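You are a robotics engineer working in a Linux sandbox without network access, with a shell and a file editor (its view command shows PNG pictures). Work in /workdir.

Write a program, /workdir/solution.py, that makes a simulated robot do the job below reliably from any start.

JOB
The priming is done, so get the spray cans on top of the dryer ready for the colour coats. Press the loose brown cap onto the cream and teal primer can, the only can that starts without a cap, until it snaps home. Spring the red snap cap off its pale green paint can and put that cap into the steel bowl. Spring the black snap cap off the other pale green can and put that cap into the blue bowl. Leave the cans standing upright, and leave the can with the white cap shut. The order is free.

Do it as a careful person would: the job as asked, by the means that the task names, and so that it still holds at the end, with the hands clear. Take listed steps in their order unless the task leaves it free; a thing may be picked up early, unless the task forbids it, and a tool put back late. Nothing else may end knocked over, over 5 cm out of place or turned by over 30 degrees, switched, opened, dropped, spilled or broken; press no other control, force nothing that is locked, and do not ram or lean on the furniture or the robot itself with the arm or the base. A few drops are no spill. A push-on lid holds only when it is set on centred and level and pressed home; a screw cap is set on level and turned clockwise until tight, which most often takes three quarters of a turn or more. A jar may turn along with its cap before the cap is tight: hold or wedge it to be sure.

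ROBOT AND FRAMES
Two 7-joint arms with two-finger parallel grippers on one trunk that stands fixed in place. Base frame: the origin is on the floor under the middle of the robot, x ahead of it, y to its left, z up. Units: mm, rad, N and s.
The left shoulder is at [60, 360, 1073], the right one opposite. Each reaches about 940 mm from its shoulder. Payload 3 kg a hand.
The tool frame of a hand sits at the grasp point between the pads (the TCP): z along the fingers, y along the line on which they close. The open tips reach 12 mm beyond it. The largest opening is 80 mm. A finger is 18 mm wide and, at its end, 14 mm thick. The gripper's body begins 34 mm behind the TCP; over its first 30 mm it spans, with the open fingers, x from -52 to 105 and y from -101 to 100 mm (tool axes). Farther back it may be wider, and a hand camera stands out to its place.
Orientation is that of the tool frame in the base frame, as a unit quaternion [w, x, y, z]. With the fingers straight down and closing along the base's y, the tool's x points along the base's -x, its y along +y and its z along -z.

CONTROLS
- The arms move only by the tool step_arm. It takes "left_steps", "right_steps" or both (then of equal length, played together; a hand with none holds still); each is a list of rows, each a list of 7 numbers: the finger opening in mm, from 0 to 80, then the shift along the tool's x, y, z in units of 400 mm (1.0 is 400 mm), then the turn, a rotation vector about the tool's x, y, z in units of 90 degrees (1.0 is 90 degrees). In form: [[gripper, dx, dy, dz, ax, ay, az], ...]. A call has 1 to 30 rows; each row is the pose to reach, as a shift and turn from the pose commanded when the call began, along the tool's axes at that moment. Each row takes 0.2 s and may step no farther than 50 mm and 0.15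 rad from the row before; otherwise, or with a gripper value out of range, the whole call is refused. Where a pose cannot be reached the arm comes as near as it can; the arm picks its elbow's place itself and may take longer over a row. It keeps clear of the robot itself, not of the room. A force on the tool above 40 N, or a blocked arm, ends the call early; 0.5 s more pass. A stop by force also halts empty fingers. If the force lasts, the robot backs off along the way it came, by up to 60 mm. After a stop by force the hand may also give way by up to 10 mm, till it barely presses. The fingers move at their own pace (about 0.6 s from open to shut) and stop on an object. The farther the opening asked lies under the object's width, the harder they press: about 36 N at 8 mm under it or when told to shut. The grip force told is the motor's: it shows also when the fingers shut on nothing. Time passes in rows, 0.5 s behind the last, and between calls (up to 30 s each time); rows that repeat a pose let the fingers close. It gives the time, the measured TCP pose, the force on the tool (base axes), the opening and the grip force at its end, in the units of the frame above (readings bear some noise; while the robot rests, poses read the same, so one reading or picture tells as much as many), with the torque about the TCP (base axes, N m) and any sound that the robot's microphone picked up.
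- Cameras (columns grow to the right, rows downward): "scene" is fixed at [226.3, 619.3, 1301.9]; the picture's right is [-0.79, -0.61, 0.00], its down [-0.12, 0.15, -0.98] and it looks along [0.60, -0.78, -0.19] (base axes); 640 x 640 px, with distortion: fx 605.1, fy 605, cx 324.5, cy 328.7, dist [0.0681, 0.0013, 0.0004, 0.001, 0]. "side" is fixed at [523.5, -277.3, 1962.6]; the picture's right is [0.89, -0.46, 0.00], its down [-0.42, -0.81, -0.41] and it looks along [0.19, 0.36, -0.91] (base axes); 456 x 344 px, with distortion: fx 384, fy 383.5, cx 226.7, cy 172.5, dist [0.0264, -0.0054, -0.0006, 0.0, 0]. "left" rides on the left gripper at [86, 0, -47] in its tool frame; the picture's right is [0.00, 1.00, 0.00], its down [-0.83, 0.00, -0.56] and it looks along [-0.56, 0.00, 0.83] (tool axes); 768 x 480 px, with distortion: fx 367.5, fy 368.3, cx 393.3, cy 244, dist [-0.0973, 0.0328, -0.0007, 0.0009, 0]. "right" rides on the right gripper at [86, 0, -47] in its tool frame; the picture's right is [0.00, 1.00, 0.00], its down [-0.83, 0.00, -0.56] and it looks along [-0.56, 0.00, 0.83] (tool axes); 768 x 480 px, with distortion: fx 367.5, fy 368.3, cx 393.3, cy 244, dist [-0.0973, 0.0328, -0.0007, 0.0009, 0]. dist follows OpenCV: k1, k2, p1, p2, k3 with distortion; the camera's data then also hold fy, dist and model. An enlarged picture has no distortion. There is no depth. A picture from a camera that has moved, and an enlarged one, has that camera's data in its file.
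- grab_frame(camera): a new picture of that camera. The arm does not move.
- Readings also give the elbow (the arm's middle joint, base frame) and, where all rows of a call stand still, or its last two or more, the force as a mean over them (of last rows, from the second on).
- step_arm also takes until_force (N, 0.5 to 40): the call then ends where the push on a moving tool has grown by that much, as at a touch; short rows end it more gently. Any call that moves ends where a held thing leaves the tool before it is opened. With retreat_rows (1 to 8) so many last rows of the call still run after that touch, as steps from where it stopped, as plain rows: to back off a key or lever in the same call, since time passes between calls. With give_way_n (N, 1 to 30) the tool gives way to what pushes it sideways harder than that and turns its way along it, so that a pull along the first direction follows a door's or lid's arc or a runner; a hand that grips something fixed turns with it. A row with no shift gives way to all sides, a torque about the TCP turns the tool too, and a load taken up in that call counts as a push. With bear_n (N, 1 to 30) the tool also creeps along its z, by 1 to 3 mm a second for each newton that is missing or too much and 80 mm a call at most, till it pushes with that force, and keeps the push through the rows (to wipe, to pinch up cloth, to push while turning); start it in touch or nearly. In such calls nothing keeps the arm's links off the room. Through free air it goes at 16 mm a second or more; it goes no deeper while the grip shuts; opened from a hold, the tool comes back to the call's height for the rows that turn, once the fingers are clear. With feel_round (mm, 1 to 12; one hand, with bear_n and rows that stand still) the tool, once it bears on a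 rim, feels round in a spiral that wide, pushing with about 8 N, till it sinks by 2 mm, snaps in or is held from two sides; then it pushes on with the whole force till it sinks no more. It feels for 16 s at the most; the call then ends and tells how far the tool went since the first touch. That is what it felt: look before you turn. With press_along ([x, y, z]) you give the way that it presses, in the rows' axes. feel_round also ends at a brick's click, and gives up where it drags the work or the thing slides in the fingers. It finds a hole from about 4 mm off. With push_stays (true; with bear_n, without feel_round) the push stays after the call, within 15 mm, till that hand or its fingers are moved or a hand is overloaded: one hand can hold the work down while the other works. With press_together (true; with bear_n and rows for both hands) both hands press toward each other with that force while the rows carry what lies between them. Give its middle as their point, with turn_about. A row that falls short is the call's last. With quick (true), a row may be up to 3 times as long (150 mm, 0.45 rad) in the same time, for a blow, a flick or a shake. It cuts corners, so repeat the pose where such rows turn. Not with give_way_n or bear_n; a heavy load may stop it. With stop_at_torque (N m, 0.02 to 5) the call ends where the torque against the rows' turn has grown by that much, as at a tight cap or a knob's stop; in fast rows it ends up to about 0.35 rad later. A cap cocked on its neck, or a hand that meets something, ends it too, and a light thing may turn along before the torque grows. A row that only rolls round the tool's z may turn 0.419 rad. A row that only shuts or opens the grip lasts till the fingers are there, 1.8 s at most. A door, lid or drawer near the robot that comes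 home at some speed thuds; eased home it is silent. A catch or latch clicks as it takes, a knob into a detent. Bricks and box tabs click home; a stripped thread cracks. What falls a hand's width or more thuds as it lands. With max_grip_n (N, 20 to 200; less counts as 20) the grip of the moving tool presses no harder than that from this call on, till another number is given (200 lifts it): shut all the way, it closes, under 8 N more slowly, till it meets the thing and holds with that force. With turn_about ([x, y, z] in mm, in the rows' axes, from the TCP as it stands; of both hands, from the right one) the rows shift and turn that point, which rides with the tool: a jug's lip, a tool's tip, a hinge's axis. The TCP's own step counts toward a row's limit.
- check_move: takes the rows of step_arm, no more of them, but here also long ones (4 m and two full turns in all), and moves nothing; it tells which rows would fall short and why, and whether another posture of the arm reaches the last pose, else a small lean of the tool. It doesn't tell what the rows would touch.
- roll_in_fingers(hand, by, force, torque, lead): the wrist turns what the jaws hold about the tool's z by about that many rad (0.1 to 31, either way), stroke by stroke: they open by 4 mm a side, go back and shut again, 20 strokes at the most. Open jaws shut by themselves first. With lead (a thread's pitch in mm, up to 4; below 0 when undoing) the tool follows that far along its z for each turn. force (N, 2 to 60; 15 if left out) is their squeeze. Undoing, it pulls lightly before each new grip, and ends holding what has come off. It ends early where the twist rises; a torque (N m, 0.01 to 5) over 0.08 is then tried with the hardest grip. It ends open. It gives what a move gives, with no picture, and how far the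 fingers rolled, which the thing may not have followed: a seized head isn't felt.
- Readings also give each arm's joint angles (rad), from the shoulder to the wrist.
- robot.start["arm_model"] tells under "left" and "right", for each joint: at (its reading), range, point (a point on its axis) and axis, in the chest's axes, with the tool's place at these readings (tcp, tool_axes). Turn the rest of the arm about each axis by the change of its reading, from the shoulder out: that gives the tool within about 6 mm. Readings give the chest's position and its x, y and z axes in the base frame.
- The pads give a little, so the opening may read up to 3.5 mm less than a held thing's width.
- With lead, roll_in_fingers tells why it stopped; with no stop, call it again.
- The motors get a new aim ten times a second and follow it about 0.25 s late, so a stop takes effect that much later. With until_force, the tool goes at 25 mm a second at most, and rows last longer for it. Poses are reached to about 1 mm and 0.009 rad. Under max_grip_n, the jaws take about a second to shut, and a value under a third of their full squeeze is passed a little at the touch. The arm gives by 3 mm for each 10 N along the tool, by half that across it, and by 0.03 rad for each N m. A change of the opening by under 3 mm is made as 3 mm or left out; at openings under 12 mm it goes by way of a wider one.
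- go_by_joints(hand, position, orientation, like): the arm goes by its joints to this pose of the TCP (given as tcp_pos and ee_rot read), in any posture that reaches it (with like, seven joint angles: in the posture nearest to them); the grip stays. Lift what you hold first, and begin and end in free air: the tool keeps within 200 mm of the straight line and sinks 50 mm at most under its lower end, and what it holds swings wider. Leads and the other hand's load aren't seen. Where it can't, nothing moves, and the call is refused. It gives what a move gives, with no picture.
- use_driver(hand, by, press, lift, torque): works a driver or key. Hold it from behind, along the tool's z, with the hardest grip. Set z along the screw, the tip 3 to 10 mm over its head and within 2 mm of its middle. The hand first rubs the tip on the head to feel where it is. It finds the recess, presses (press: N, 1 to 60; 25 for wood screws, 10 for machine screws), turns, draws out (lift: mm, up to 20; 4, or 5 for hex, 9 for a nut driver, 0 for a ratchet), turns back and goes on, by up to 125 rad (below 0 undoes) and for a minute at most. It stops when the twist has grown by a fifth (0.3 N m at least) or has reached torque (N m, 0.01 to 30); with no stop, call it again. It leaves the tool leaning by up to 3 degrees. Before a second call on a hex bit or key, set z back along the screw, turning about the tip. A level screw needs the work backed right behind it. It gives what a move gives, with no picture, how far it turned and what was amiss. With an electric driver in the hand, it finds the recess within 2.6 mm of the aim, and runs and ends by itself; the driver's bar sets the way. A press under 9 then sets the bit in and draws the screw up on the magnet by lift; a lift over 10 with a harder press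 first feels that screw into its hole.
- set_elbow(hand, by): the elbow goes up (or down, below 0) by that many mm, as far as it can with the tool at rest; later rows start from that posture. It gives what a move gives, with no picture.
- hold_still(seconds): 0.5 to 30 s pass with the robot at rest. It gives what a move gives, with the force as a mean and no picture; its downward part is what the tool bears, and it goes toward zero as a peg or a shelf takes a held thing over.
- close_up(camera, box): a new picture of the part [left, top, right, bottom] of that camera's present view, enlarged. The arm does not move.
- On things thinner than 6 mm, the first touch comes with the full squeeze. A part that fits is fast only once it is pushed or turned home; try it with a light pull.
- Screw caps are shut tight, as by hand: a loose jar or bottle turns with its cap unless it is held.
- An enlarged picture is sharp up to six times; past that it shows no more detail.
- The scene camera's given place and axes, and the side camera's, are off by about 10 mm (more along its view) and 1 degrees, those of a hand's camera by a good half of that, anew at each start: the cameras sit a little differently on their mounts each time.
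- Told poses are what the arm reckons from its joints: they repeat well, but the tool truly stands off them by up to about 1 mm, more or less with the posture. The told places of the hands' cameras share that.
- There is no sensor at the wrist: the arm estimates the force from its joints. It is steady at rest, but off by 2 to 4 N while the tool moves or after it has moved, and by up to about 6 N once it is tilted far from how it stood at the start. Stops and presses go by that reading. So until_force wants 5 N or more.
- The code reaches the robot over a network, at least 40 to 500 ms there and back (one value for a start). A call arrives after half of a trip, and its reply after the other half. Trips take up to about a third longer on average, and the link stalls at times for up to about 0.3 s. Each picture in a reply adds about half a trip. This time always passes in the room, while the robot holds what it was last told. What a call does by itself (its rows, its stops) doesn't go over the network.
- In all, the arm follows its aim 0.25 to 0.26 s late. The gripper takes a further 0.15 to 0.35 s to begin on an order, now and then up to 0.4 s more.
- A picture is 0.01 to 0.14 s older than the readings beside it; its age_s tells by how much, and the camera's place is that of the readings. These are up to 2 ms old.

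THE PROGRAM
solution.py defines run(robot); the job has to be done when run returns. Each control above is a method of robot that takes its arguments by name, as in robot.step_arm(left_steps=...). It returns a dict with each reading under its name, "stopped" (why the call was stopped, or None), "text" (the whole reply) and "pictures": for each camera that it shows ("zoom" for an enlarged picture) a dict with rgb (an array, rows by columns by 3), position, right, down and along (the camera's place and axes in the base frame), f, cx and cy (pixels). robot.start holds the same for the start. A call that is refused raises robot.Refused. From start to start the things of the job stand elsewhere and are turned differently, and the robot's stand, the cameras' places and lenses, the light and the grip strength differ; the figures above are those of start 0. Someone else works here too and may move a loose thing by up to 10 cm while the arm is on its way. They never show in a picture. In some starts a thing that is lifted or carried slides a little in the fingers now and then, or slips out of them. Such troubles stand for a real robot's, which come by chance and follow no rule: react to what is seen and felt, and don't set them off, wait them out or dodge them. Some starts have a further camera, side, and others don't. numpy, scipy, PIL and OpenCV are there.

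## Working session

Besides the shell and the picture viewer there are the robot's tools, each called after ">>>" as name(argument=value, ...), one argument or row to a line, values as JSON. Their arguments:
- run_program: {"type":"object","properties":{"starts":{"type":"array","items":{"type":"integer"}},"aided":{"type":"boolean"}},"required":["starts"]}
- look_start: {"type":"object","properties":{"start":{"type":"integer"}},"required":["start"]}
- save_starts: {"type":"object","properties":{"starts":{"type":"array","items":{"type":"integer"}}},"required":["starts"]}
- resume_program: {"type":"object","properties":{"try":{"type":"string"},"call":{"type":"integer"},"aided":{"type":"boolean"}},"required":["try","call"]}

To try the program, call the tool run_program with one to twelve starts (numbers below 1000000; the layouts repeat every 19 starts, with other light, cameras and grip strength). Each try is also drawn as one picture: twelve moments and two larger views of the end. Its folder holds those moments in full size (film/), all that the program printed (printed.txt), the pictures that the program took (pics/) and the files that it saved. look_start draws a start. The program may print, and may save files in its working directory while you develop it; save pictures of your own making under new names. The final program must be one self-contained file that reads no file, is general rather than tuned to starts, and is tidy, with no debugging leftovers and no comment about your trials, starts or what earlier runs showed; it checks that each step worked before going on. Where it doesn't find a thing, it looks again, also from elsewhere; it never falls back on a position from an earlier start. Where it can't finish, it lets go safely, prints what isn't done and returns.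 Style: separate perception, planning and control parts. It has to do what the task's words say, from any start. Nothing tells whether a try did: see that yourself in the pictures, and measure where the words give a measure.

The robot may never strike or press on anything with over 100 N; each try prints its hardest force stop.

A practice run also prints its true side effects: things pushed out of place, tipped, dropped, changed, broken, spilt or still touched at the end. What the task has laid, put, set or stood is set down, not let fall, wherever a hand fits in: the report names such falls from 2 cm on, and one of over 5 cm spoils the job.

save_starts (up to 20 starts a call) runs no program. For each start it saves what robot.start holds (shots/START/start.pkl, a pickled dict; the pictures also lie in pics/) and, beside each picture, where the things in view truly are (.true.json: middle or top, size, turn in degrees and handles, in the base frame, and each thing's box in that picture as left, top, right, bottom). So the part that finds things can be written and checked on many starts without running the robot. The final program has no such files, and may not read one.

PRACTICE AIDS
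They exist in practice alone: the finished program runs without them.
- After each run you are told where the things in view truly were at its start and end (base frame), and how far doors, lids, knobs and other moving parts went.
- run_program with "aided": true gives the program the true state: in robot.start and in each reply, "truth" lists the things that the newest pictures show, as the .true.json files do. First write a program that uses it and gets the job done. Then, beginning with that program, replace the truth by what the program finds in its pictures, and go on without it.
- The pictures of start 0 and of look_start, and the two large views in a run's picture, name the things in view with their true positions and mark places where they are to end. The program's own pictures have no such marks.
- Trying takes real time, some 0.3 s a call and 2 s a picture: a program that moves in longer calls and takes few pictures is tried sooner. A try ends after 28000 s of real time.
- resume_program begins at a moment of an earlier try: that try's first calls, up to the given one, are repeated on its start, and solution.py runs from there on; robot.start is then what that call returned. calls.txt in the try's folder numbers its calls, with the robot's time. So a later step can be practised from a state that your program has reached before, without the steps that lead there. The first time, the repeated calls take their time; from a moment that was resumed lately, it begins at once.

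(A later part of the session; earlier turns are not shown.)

```bash
cd /workdir && ls -la dev dev/src && wc -l dev/src/* && cat dev/src/a_head.py && cat dev/src/b_see.py
```

```text
dev:
total 19732
drwxr-xr-x 4 agent agent    4096 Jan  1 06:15 .
drwxr-xr-x 7 agent agent    4096 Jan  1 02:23 ..
-rw-r--r-- 1 agent agent    8601 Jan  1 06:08 b1.py
-rw-r--r-- 1 agent agent    2178 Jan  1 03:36 cam.py
-rw-r--r-- 1 agent agent     787 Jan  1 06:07 data.py
-rw-r--r-- 1 agent agent    1273 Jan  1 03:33 draw.py
-rw-r--r-- 1 agent agent    4145 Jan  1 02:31 feas.py
-rw-r--r-- 1 agent agent    2840 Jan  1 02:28 kin.py
-rw-r--r-- 1 agent agent 4599055 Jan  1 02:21 m_left.png
-rw-r--r-- 1 agent agent 4372851 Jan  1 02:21 m_right.png
-rw-r--r-- 1 agent agent 5432864 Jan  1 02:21 m_scene.png
-rw-r--r-- 1 agent agent 4114411 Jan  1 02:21 m_side.png
-rwxr-xr-x 1 agent agent     436 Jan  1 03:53 mk.sh
-rw-r--r-- 1 agent agent     752 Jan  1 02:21 mont.py
-rw-r--r-- 1 agent agent    3771 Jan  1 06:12 mounts.pkl
-rw-r--r-- 1 agent agent     453 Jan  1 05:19 mp.py
-rw-r--r-- 1 agent agent 1561782 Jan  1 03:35 o.png
-rw-r--r-- 1 agent agent     779 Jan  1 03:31 off.py
-rw-r--r-- 1 agent agent    2391 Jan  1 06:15 po.py
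-rw-r--r-- 1 agent agent    2701 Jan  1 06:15 pv.py
drwxr-xr-x 2 agent agent    4096 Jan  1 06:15 src
drwxr-xr-x 2 agent agent    4096 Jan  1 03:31 src_v0
-rw-r--r-- 1 agent agent     661 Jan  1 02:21 summ.py
-rw-r--r-- 1 agent agent     559 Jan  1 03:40 t1.py
-rw-r--r-- 1 agent agent    2439 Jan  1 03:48 tplan.py
-rw-r--r-- 1 agent agent    2689 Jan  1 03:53 xeyes.py
-rw-r--r-- 1 agent agent    1795 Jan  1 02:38 xjob.py
-rw-r--r-- 1 agent agent    2070 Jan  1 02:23 xlib.py
-rw-r--r-- 1 agent agent    1897 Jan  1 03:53 xlog.py
-rw-r--r-- 1 agent agent     932 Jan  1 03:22 xmini.py

dev/src:
total 96
drwxr-xr-x 2 agent agent  4096 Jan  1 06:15 .
drwxr-xr-x 4 agent agent  4096 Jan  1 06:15 ..
-rw-r--r-- 1 agent agent  5873 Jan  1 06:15 a_head.py
-rw-r--r-- 1 agent agent 18630 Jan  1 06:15 b_see.py
-rw-r--r-- 1 agent agent 34641 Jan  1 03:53 c_plan.py
-rw-r--r-- 1 agent agent  4846 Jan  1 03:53 d_ctrl.py
-rw-r--r-- 1 agent agent 12794 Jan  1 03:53 e_job.py
  158 dev/src/a_head.py
  355 dev/src/b_see.py
  680 dev/src/c_plan.py
  121 dev/src/d_ctrl.py
  290 dev/src/e_job.py
 1604 total
"""Caps the primer can, springs the caps off the two paint cans and puts them into their bowls.

Parts: what is known of the things, geometry, perception, planning, control, and the job itself.
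Lengths are in mm and angles in rad, in the robot's base frame unless said otherwise.
"""
from dataclasses import dataclass, field, replace
from functools import cache, cached_property

import cv2
import numpy as np
from scipy.ndimage import maximum_filter1d
from scipy.spatial.transform import Rotation

# ======================================================================================
# The things and the room
# ======================================================================================

TOP = 910.0                                    # height of the dryer's top
CAN_RADIUS, CAP_RADIUS, CAP_HEIGHT = 33.0, 32.5, 48.0
BOWL_RADIUS, BOWL_FOOT, BOWL_FLOOR = 85.0, 62.0, 5.0
SHOULDER = {"primer": 150.0, "red": 182.0, "black": 150.0, "white": 157.0}  # where a cap's rim sits
BOWL_HEIGHT = {"steel": 51.0, "blue": 56.0}
BOWL_FOR = {"red": "steel", "black": "blue"}

# Boxes (x from, to, y from, to, z from, to) in the dryer's frame, which has its origin under the
# front right corner of the top.
DRYER_DEPTH, DRYER_WIDTH = 610.0, 655.0
FURNITURE = np.array([
    (0, 900, 0, 655, 0, TOP),                  # dryer
    (618, 900, 0, 655, 0, 960),                # its console, foot
    (632, 900, 0, 655, 0, 1022),               # its console, head
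    (602, 900, 70, 340, 935, 995),             # the console's knobs
    (100, 900, -600, -20, 0, 2500),            # side wall
    (150, 300, -30, 5, 1280, 1420),            # hygrometer on that wall
    (450, 900, -30, 770, 1480, 2500),          # wall cabinet
    (-60, 900, 680, 1400, 0, 970),             # washer
    (70, 900, 810, 1400, 0, 1270),             # bottles on the washer, front
    (320, 900, 668, 1400, 0, 1260),            # bottles on the washer, back
    (160, 370, 690, 970, 0, 1065),             # heap of cloth on the washer
    (220, 330, 610, 700, 930, 985),            # its corner that hangs over the dryer
], float)
CAN_LAYER = np.array([(90, 610, 0, 655, 0, TOP + 230)], float)     # wherever a can might stand
FLAT_AREA = np.array([(135, 60), (560, 590)], float)               # where things may be set down


class Trouble(Exception):
    """A step could not be done or did not work."""


@dataclass
class Dryer:
    """Where the dryer stands: the front right corner of its top, and its turn."""
    corner: np.ndarray
    yaw: float

    def to_own(self, points):
        return (points - [*self.corner, 0.0]) @ rot_z(self.yaw)

    def to_base(self, points):
        return points @ rot_z(self.yaw).T + [*self.corner, 0.0]


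@dataclass
class Cap:
    """A cap's middle, and its axis, which points to the closed end."""
    middle: np.ndarray
    axis: np.ndarray

    def seen_from(self, place, axes):
        return Cap((self.middle - place) @ axes, self.axis @ axes)

    def carried_by(self, place, axes):
        return Cap(place + axes @ self.middle, axes @ self.axis)

    @property
    def tilt(self):
        """Of a cap in a tool's frame: the tool's tilt at which the cap is upright."""
        return np.arctan2(self.axis[0], -self.axis[2])


@dataclass
class World:
    """What is believed about the things on the dryer. Caps go by the names of their cans."""
    dryer: Dryer
    cans: dict = field(default_factory=dict)       # name -> xy
    bowls: dict = field(default_factory=dict)      # name -> xy
    caps: dict = field(default_factory=dict)       # name -> Cap, for those that lie loose
    capped: set = field(default_factory=lambda: {"red", "black", "white"})

    def without(self, cans=(), caps=()):
        return World(self.dryer, {n: p for n, p in self.cans.items() if n not in cans}, dict(self.bowls),
                     {n: c for n, c in self.caps.items() if n not in caps}, self.capped - set(caps))

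    def moved(self, cans):
        return replace(self, cans={**self.cans, **cans})

    def seat(self, name):
        """A cap as it sits on its can."""
        return Cap(above(self.cans[name], SHOULDER[name] + CAP_HEIGHT / 2), UP)

    def cap(self, name):
        return self.seat(name) if name in self.capped else self.caps[name]

    def is_in_bowl(self, name):
        return name in self.caps and norm(self.caps[name].middle[:2] - self.bowls[BOWL_FOR[name]]) < BOWL_FOOT


# ======================================================================================
# Geometry
# ======================================================================================

UP = np.array([0.0, 0.0, 1.0])


def _matrices(angle, entries):
    angle = np.asarray(angle, float)
    cells = entries(np.cos(angle), np.sin(angle), np.ones_like(angle), np.zeros_like(angle))
    return np.stack(cells, -1).reshape(angle.shape + (3, 3))


def rot_x(angle):
    return _matrices(angle, lambda c, s, one, nil: [one, nil, nil, nil, c, -s, nil, s, c])


def rot_y(angle):
    return _matrices(angle, lambda c, s, one, nil: [c, nil, s, nil, one, nil, -s, nil, c])


def rot_z(angle):
    return _matrices(angle, lambda c, s, one, nil: [c, -s, nil, s, c, nil, nil, nil, one])


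def turn(rotations, vectors):
    return np.einsum("...ij,...j->...i", rotations, vectors)


def wrap(angle, low=-np.pi):
    return (angle - low) % (2 * np.pi) + low


def heading(angle):
    return np.stack([np.cos(angle), np.sin(angle), np.zeros_like(angle)], -1)


def above(xy, height):
    """The point that high over the dryer's top."""
    return np.array([xy[0], xy[1], TOP + height])


def tool_axes(yaw, tilt):
    """Fingers down and the camera towards yaw; then the fingers swung towards yaw by tilt."""
    return rot_z(yaw) @ rot_y(-np.asarray(tilt)) @ np.diag([1.0, -1.0, -1.0])


def norm(vectors):
    return np.sqrt(np.einsum("...i,...i->...", vectors, vectors))


# ======================================================================================
# Perception
# ======================================================================================

# Colours as ranges of log brightness, tint (green to red) and warmth (blue to yellow), against the dryer's white.
ANY = (-9.0, 9.0)
COLOURS = {
    "red": (ANY, (0.45, 9.0), ANY),
    "brown": ((-1.9, 0.1), (0.11, 0.42), (0.06, 9.0)),
    "black": ((-9.0, -1.25), (-0.09, 0.09), ANY),
    "green": ((-1.5, 9.0), (-0.3, -0.065), (0.0, 9.0)),
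    "teal": ((-9.0, -0.1), (-9.0, -0.09), (-9.0, 0.13)),
    "blue": (ANY, (-9.0, -0.15), (-9.0, 0.0)),
    "cream": ((-1.1, 9.0), (-0.09, -0.005), (0.0, 9.0)),
    "drab": ((-9.0, -0.25), (-0.06, 0.08), (0.02, 9.0)),
    "grey": ((-9.0, -0.3), (-0.05, 0.07), ANY),
    "white": ((-0.7, 9.0), (-0.05, 0.05), ANY),
}
COLOUR_BLUR = np.array([0.3, 0.04, 0.08])
CAP_COLOUR = {"red": "red", "black": "black", "primer": "brown"}
FAINT_EDGE = 0.012             # change of the log brightness per pixel at which an edge counts half


class Wires:
    """A shape that is known by some of its edges, each a list of corners."""

    def __init__(self, edges, spacing):
        points, tangents = [], []
        for edge in edges:
            for corner, along in zip(edge, np.diff(edge, axis=0)):
                count = max(round(norm(along) / spacing), 1)
                points.append(corner + np.outer(np.arange(count) + 0.5, along / count))
                tangents.append(np.tile(along / norm(along), (count, 1)))
        self.wires = np.vstack(points), np.vstack(tangents)
        self.skin, self.colours = None, ()

    def outline(self, eye):
        return self.wires


class Shape:
    """A body of revolution. Its profile lists, from the bottom up, radius, height and the colour from there on.
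    Where the colour changes, a line shows. A hollow shape has no lid, and its rim is always in sight."""

    def __init__(self, profile, hollow=False):
        profile = [(0, profile[0][1], profile[0][2] if hollow else None), *profile, (0, profile[-1][1], None)]
        self.radii, self.heights = np.array([point[:2] for point in profile], float).T
        self.widening, self.rise = np.diff(self.radii), np.diff(self.heights)
        self.bands, self.hollow = [point[2] for point in profile], hollow
        self.skin, self.normals, self.colours = self._skin()
        self.wires = self._ring(-2, np.linspace(0, 2 * np.pi, 40, endpoint=False)) if hollow else None

    def _skin(self, spacing=13.0):
        points, normals, colours = [], [], []
        for k, length in enumerate(np.hypot(self.widening, self.rise)[:-1 if self.hollow else None]):
            count = round(length / spacing)
            for share in (np.arange(count) + 0.5) / max(count, 1):
                radius = self.radii[k] + share * self.widening[k]
                outward = heading(np.linspace(0, 2 * np.pi, int(2 * np.pi * radius / spacing) + 1, endpoint=False))
                points.append(radius * outward + (self.heights[k] + share * self.rise[k]) * UP)
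                normals.append((self.rise[k] * outward - self.widening[k] * UP) / length)
                colours += [self.bands[k] or ""] * len(outward)
        return np.vstack(points), np.vstack(normals), np.array(colours)

    def _ring(self, k, angles):
        return self.radii[k] * heading(angles) + self.heights[k] * UP, heading(angles + np.pi / 2)

    def outline(self, eye, spacing=4.0):
        """Points and tangents of the lines that are seen from eye, all in the shape's own frame."""
        leaning = self.rise * np.hypot(eye[0], eye[1])
        threshold = self.radii[:-1] * self.rise + self.widening * (eye[2] - self.heights[:-1])
        azimuth, lines = np.arctan2(eye[1], eye[0]), []
        for k in range(1, len(self.rise)):
            angles = np.linspace(0, 2 * np.pi, int(2 * np.pi * self.radii[k] / spacing), endpoint=False)
            below, over = (leaning[j] * np.cos(angles) > threshold[j] for j in (k - 1, k))
            shown = below | over if self.bands[k] != self.bands[k - 1] else below != over
            lines.append(self._ring(k, azimuth + angles[shown]))
            count = round(self.rise[k] / spacing)
            for side in (-1, 1) if count and abs(threshold[k]) < leaning[k] else ():
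                outward = heading(azimuth + side * np.arccos(threshold[k] / leaning[k]))
                along = self.widening[k] * outward + self.rise[k] * UP
                foot = self.radii[k] * outward + self.heights[k] * UP
                lines.append((foot + np.outer(np.arange(count) + 0.5, along / count),
                              np.tile(along / norm(along), (count, 1))))
        return tuple(np.vstack(part) for part in zip(*lines))


def cap_profile(name, rim):
    colour = CAP_COLOUR[name]
    return [(CAP_RADIUS, rim, colour), (31.5, rim + CAP_HEIGHT - 3.5, colour), (29.3, rim + CAP_HEIGHT, colour)]


@cache
def cap_shape(name):
    return Shape(cap_profile(name, -CAP_HEIGHT / 2))


@cache
def can_shape(name, capped):
    shoulder = SHOULDER[name]
    if name == "white":
        return Shape([(29, 0, None), (29, 68, "teal"), (29, shoulder, "white"), (28, shoulder + CAP_HEIGHT, "white")])
    body, band = ("cream", "teal") if name == "primer" else ("green", "drab")
    label = [(CAN_RADIUS, 0, body), (CAN_RADIUS, 26, band), (CAN_RADIUS, 65, body)]
    dome = [(33, 0), (30, 3), (25.5, 14.5), (15, 25), (14.8, 27.5), (6.7, 27.5), (6.7, 44)]
    return Shape(label + (cap_profile(name, shoulder) if capped else [(r, shoulder + z, None) for r, z in dome]))


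@cache
def bowl_shape(name):
    return Shape([(68, 0, "blue" if name == "blue" else "grey"), (BOWL_RADIUS, BOWL_HEIGHT[name], None)], hollow=True)


DRYER_EDGES = Wires([[(610, 0, TOP), (0, 0, TOP), (0, 655, TOP), (610, 655, TOP), (610, 0, TOP)],
                     [(610, 0, TOP), (650, 0, 1015), (650, 655, 1015), (610, 655, TOP)]], 20.0)
PAD_EDGES = Wires([np.array([(9, 40, 9), (9, 48.6, 9), (9, 48.6, -5.8), (-9, 48.6, -5.8), (-9, 40, -5.8), (-9, 40, 0)])
                   * [1, side, 1] for side in (-1, 1)], 1.5)
FINGER_BALLS = [(0, 6, 3, 13), (0, 8, -6, 13), (0, 17, -16, 14), (0, 26, -26, 15)]      # y counts from the pad's face


@dataclass
class Body:
    """A shape at a pose; once it has been judged, also how well it matches and how much of it was in sight."""
    shape: object
    place: np.ndarray
    axes: np.ndarray = field(default_factory=lambda: np.eye(3))
    match: float = 0.0
    seen: float = 0.0

    def moved(self, twist):
        return Body(self.shape, self.place + twist[:3], Rotation.from_rotvec(twist[3:]).as_matrix() @ self.axes)

    def placed(self, points):
        return self.place + points @ self.axes.T

    def balls(self):
        return self.placed(self.shape.skin - 4 * self.shape.normals), np.full(len(self.shape.skin), 10.0)


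def cap_body(name, cap):
    axes = rot_z(np.arctan2(cap.axis[1], cap.axis[0])) @ rot_y(np.arccos(cap.axis[2].clip(-1, 1)))
    return Body(cap_shape(name), cap.middle, axes)


@dataclass
class Camera:
    """What is learnt about a hand's camera: its shift and turn from the place that is told, and its white."""
    mount: np.ndarray = field(default_factory=lambda: np.zeros(6))
    white: np.ndarray = None


class View:
    """A hand camera's picture, with that hand's state and the balls of the robot that may be in the way."""

    def __init__(self, picture, camera, hand, balls):
        self.picture, self.camera, self.hand = picture, camera, hand
        self.place, self.axes = hand.place, hand.axes
        self.told_axes = np.column_stack([picture[key] for key in ("right", "down", "along")])
        self.size = np.array(picture["rgb"].shape[1::-1])
        self.rgb = cv2.GaussianBlur(picture["rgb"].astype(np.float32), (0, 0), 0.8)
        self.shades = np.log(self.rgb + 25)
        self.robot_balls = balls

    @property
    def eye(self):
        return self.picture["position"] + self.told_axes @ self.camera.mount[:3]

    def project(self, points, nudge=0.0):
        """Pixels of points; nudge is added to the mount. Points behind the camera get pixels far outside."""
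        picture, mount = self.picture, self.camera.mount + nudge
        own = (points - picture["position"]) @ self.told_axes - mount[:3]
        own = own @ Rotation.from_rotvec(mount[3:]).as_matrix()
        x, y = (np.where(own[..., 2] > 20, own[..., k] / own[..., 2].clip(20), 9).clip(-9, 9) for k in (0, 1))
        (k1, k2, p1, p2, k3), r2 = picture["dist"], np.minimum(x * x + y * y, 2.5)
        radial = 1 + r2 * (k1 + r2 * (k2 + r2 * k3))
        return np.stack([picture["cx"] + picture["f"] * (x * radial + 2 * p1 * x * y + p2 * (r2 + 2 * x * x)),
                         picture["cy"] + picture["fy"] * (y * radial + 2 * p2 * x * y + p1 * (r2 + 2 * y * y))], -1)

    def shows(self, pixels):
        return ((pixels > 3) & (pixels < self.size - 4)).all(-1)

    def at(self, image, pixels):
        columns, rows = np.moveaxis((pixels + 0.5).clip(0, self.size - 1).astype(int), -1, 0)
        return image[rows, columns]

    def directions(self, points, tangents, pixels):
        along = self.project(points + 0.1 * tangents) - pixels
        return along / (norm(along)[..., None] + 1e-9)

    def depths(self, middles, radii):
        """A picture of how far off these balls are."""
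        image = np.full(self.size[::-1], 1e4, np.float32)
        pixels, distances = self.project(middles), norm(middles - self.eye)
        sizes = self.picture["f"] * radii / np.maximum((middles - self.eye) @ self.told_axes[:, 2], radii)
        for k in np.argsort(-distances):
            cv2.circle(image, pixels[k].astype(int).tolist(), int(sizes[k]) + 1, float(distances[k]), -1)
        return image

    @cached_property
    def colouring(self):
        red, green, blue = np.moveaxis(np.log(self.rgb * 170 / self.camera.white + 25) - np.log(195), -1, 0)
        return np.stack([(red + green + blue) / 3, red - 1.5 * green + 0.5 * blue, green - blue], -1)

    @cached_property
    def slopes(self):
        return np.stack(np.gradient(cv2.GaussianBlur(self.shades.mean(-1), (0, 0), 2.0))[::-1], -1)


@dataclass
class Sight:
    """A view as it serves to look for one thing: with a picture of how far off all that could hide it is."""
    view: View
    cover: np.ndarray = None

    def shows(self, points, pixels):
        shown = self.view.shows(pixels)
        return shown if self.cover is None else shown & (self.view.at(self.cover, pixels) > norm(points - self.view.eye))

    def colour_match(self, body, shifts):
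        """For the body at each of these shifts: how many points of its skin show their colour, and how many show."""
        shape = body.shape
        matching, shown = np.zeros((2, len(shifts)))
        for colour in filter(None, set(shape.colours)):
            part = shape.colours == colour
            points = body.placed(shape.skin[part]) + shifts[:, None]
            to_eye, pixels = self.view.eye - points, self.view.project(points)
            facing = (to_eye * (shape.normals[part] @ body.axes.T)).sum(-1) > 0.2 * norm(to_eye)
            visible = self.shows(points, pixels) & (facing | shape.hollow)
            found, (low, high) = self.view.at(self.view.colouring, pixels), np.transpose(COLOURS[colour])
            likeness = (np.minimum(found - low, high - found) / COLOUR_BLUR + 0.5).clip(0, 1).prod(-1)
            matching += (likeness * visible).sum(-1)
            shown += visible.sum(-1)
        return matching, shown

    def wire_match(self, body, shifts):
        """The same for the points of its wires and the edges along them."""
        points = body.placed(body.shape.wires[0]) + shifts[:, None]
        pixels = self.view.project(points)
        along = self.view.directions(points, body.shape.wires[1] @ body.axes.T, pixels)
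        slope, visible = self.view.at(self.view.slopes, pixels), self.shows(points, pixels)
        across, lengthwise = (along[..., ::-1] * [1, -1] * slope).sum(-1) ** 2, (along * slope).sum(-1) ** 2
        return (across / (across + 6 * lengthwise + FAINT_EDGE ** 2) * visible).sum(-1), visible.sum(-1)


class Trace:
    """The edges that are in sight near a body's outline: for each of its points, a few offsets and strengths."""

    def __init__(self, sight, body, reach):
        self.view = view = sight.view
        points, tangents = body.shape.outline((view.eye - body.place) @ body.axes)
        pixels = view.project(body.placed(points))
        shown = sight.shows(body.placed(points), pixels)
        self.points, self.pixels, self.seen = points[shown], pixels[shown], shown.mean()
        along = view.directions(body.placed(self.points), tangents[shown] @ body.axes.T, self.pixels)
        self.normals = along[:, ::-1] * [1, -1]
        scale = view.picture["f"] / norm(body.placed(self.points) - view.eye)
        self.slack = 0.8 + 0.45 * scale
        self.offsets, self.strengths = np.zeros((2, 0, 6))
        if shown.any():
            self._find_edges(along, int(min(reach * scale.max(), 70)) + 5)

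    def _find_edges(self, along, span):
        steps = np.arange(-span, span + 1.0)
        lines = self.pixels[:, None] + steps[:, None] * self.normals[:, None]
        left, middle, right = (cv2.remap(self.view.shades, (lines + side * along[:, None]).astype(np.float32), None,
                                         cv2.INTER_LINEAR, borderMode=cv2.BORDER_REPLICATE) for side in (-2, 0, 2))
        across = (np.gradient((left + middle + right) / 3, axis=1) ** 2).mean(-1)
        lengthwise = (((right - left) / 4) ** 2).mean(-1)
        strengths = across / (0.6 * across + 0.4 * maximum_filter1d(across, 7) + 3 * lengthwise + FAINT_EDGE ** 2)
        before, peak, after = np.sqrt([across[:, :-2], across[:, 1:-1], across[:, 2:]])
        strengths = strengths[:, 1:-1] * (peak > before) * (peak >= after) * self.view.shows(lines[:, 1:-1])
        offsets = steps[1:-1] + ((after - before) / (2 * abs(2 * peak - before - after) + 1e-9)).clip(-0.5, 0.5)
        best = np.argsort(0.3 * abs(steps[1:-1]) / span - strengths, 1)[:, :6]
        self.offsets, self.strengths = np.take_along_axis(offsets, best, 1), np.take_along_axis(strengths, best, 1)

    def shifts(self, body, nudge=0.0):
        """How far the outline's points move across it when the body is put there."""
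        return ((self.view.project(body.placed(self.points), nudge) - self.pixels) * self.normals).sum(-1)


def fit_edges(traces, shifts, count, search):
    """The values that bring the outlines onto edges, and the share of them that then lies on edges.
    shifts(values) tells how each outline moves. The values, count of them, are expected to be about 1 in size."""
    offsets, strengths, slack = (np.concatenate([getattr(trace, part) for trace in traces])
                                 for part in ("offsets", "strengths", "slack"))
    values, rng = np.zeros(count), np.random.default_rng(0)
    if len(slack) < 8:
        return values, 0.0

    def pulls(misses, widths, points=slice(None)):
        return strengths[points] * np.exp(-0.5 * (misses / widths[points, None]) ** 2)

    rest = np.concatenate(shifts(values))
    slopes = np.column_stack([(np.concatenate(shifts(step)) - rest) / 0.05 for step in 0.05 * np.eye(count)])
    some = rng.permutation(len(slack))[:250]
    for spread in (1.0, 0.4, 0.15) * search:
        trials = values + spread * rng.normal(size=(60 * count ** 2, count))
        trials[0] = values
        misses = offsets[some] - (rest[some] + trials @ slopes[some].T)[..., None]
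        support = pulls(misses, slack + 0.1 * spread * norm(slopes), some).max(-1).mean(-1)
        values = trials[(support * np.exp(-0.02 * norm(trials) ** 2)).argmax()]
    for widening in (1.5, 1.0) if search else (4.0, 3.0, 2.5, 2.0, 1.5, 1.0, 1.0, 1.0):
        misses = offsets - np.concatenate(shifts(values))[:, None]
        pull = pulls(misses, slack * widening)
        miss = np.take_along_axis(misses, pull.argmax(1)[:, None], 1)[:, 0]
        weighted = slopes.T * (0.2 * pull.max(1) / slack ** 2)
        values = values + np.linalg.solve(weighted @ slopes + np.eye(count), weighted @ miss - values)
    return values, pulls(offsets - np.concatenate(shifts(values))[:, None], slack).max(1).mean()


def freedom(shifts, turns=()):
    """The twists by which a body may be off, from vectors of shift and of turn."""
    return np.array([[*shift, 0, 0, 0] for shift in shifts] + [[0, 0, 0, *axis] for axis in turns], float)


STANDING = freedom([(5, 0, 0), (0, 5, 0)])
LYING = freedom([(5, 0, 0), (0, 5, 0)], [0.15 * UP])
TUMBLED = freedom(5 * np.eye(3), 0.25 * np.eye(3)[:2])
DRYER_FREEDOM = freedom([(8, 0, 0), (0, 8, 0)], [0.015 * UP])


def judge(body, sights, twists):
    """The body as it best fits the edges near where it is said to be, with its match by edges and colours."""
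    for share in (1.0, 0.3):
        traces = [Trace(sight, body, 3 * share * norm(twists[:, :3]).max()) for sight in sights]
        values, support = fit_edges(traces, lambda v: [t.shifts(body.moved(share * v @ twists)) for t in traces],
                                    len(twists), search=True)
        body = body.moved(share * values @ twists)
    matching, shown = np.sum([sight.colour_match(body, np.zeros((1, 3))) for sight in sights], (0, 2))
    colour = (matching + 0.4 * 5) / (shown + 5)
    return replace(body, match=np.sqrt(support * colour), seen=sum(trace.seen for trace in traces))


def likely_bodies(bodies, shifts, sights, count):
    """Of these bodies at these shifts the few that match best at a glance, no two of them close together."""
    scores = np.ones((len(bodies), len(shifts)))
    for body, score in zip(bodies, scores):
        for match in [Sight.colour_match] * (body.shape.skin is not None) + [Sight.wire_match] * bool(body.shape.wires):
            matching, shown = np.sum([match(sight, body, shifts) for sight in sights], 0)
            score *= matching / (shown + 0.25 * shown.max() + 1)
    likely = []
    while len(likely) < count and scores.max(initial=0) > 0.02:
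        body, shift = np.unravel_index(scores.argmax(), scores.shape)
        likely.append(replace(bodies[body], place=bodies[body].place + shifts[shift]))
        scores[:, norm(shifts - shifts[shift]) < 18] = 0
    return likely


def grid(low, high, step):
    """Points on a level grid."""
    return np.mgrid[low[0]:high[0]:step, low[1]:high[1]:step, 0:1].reshape(3, -1).T.astype(float)


def best_match(bodies):
    return max(bodies, key=lambda body: body.match * min(1.0, 0.4 + 1.5 * body.seen), default=None)
```

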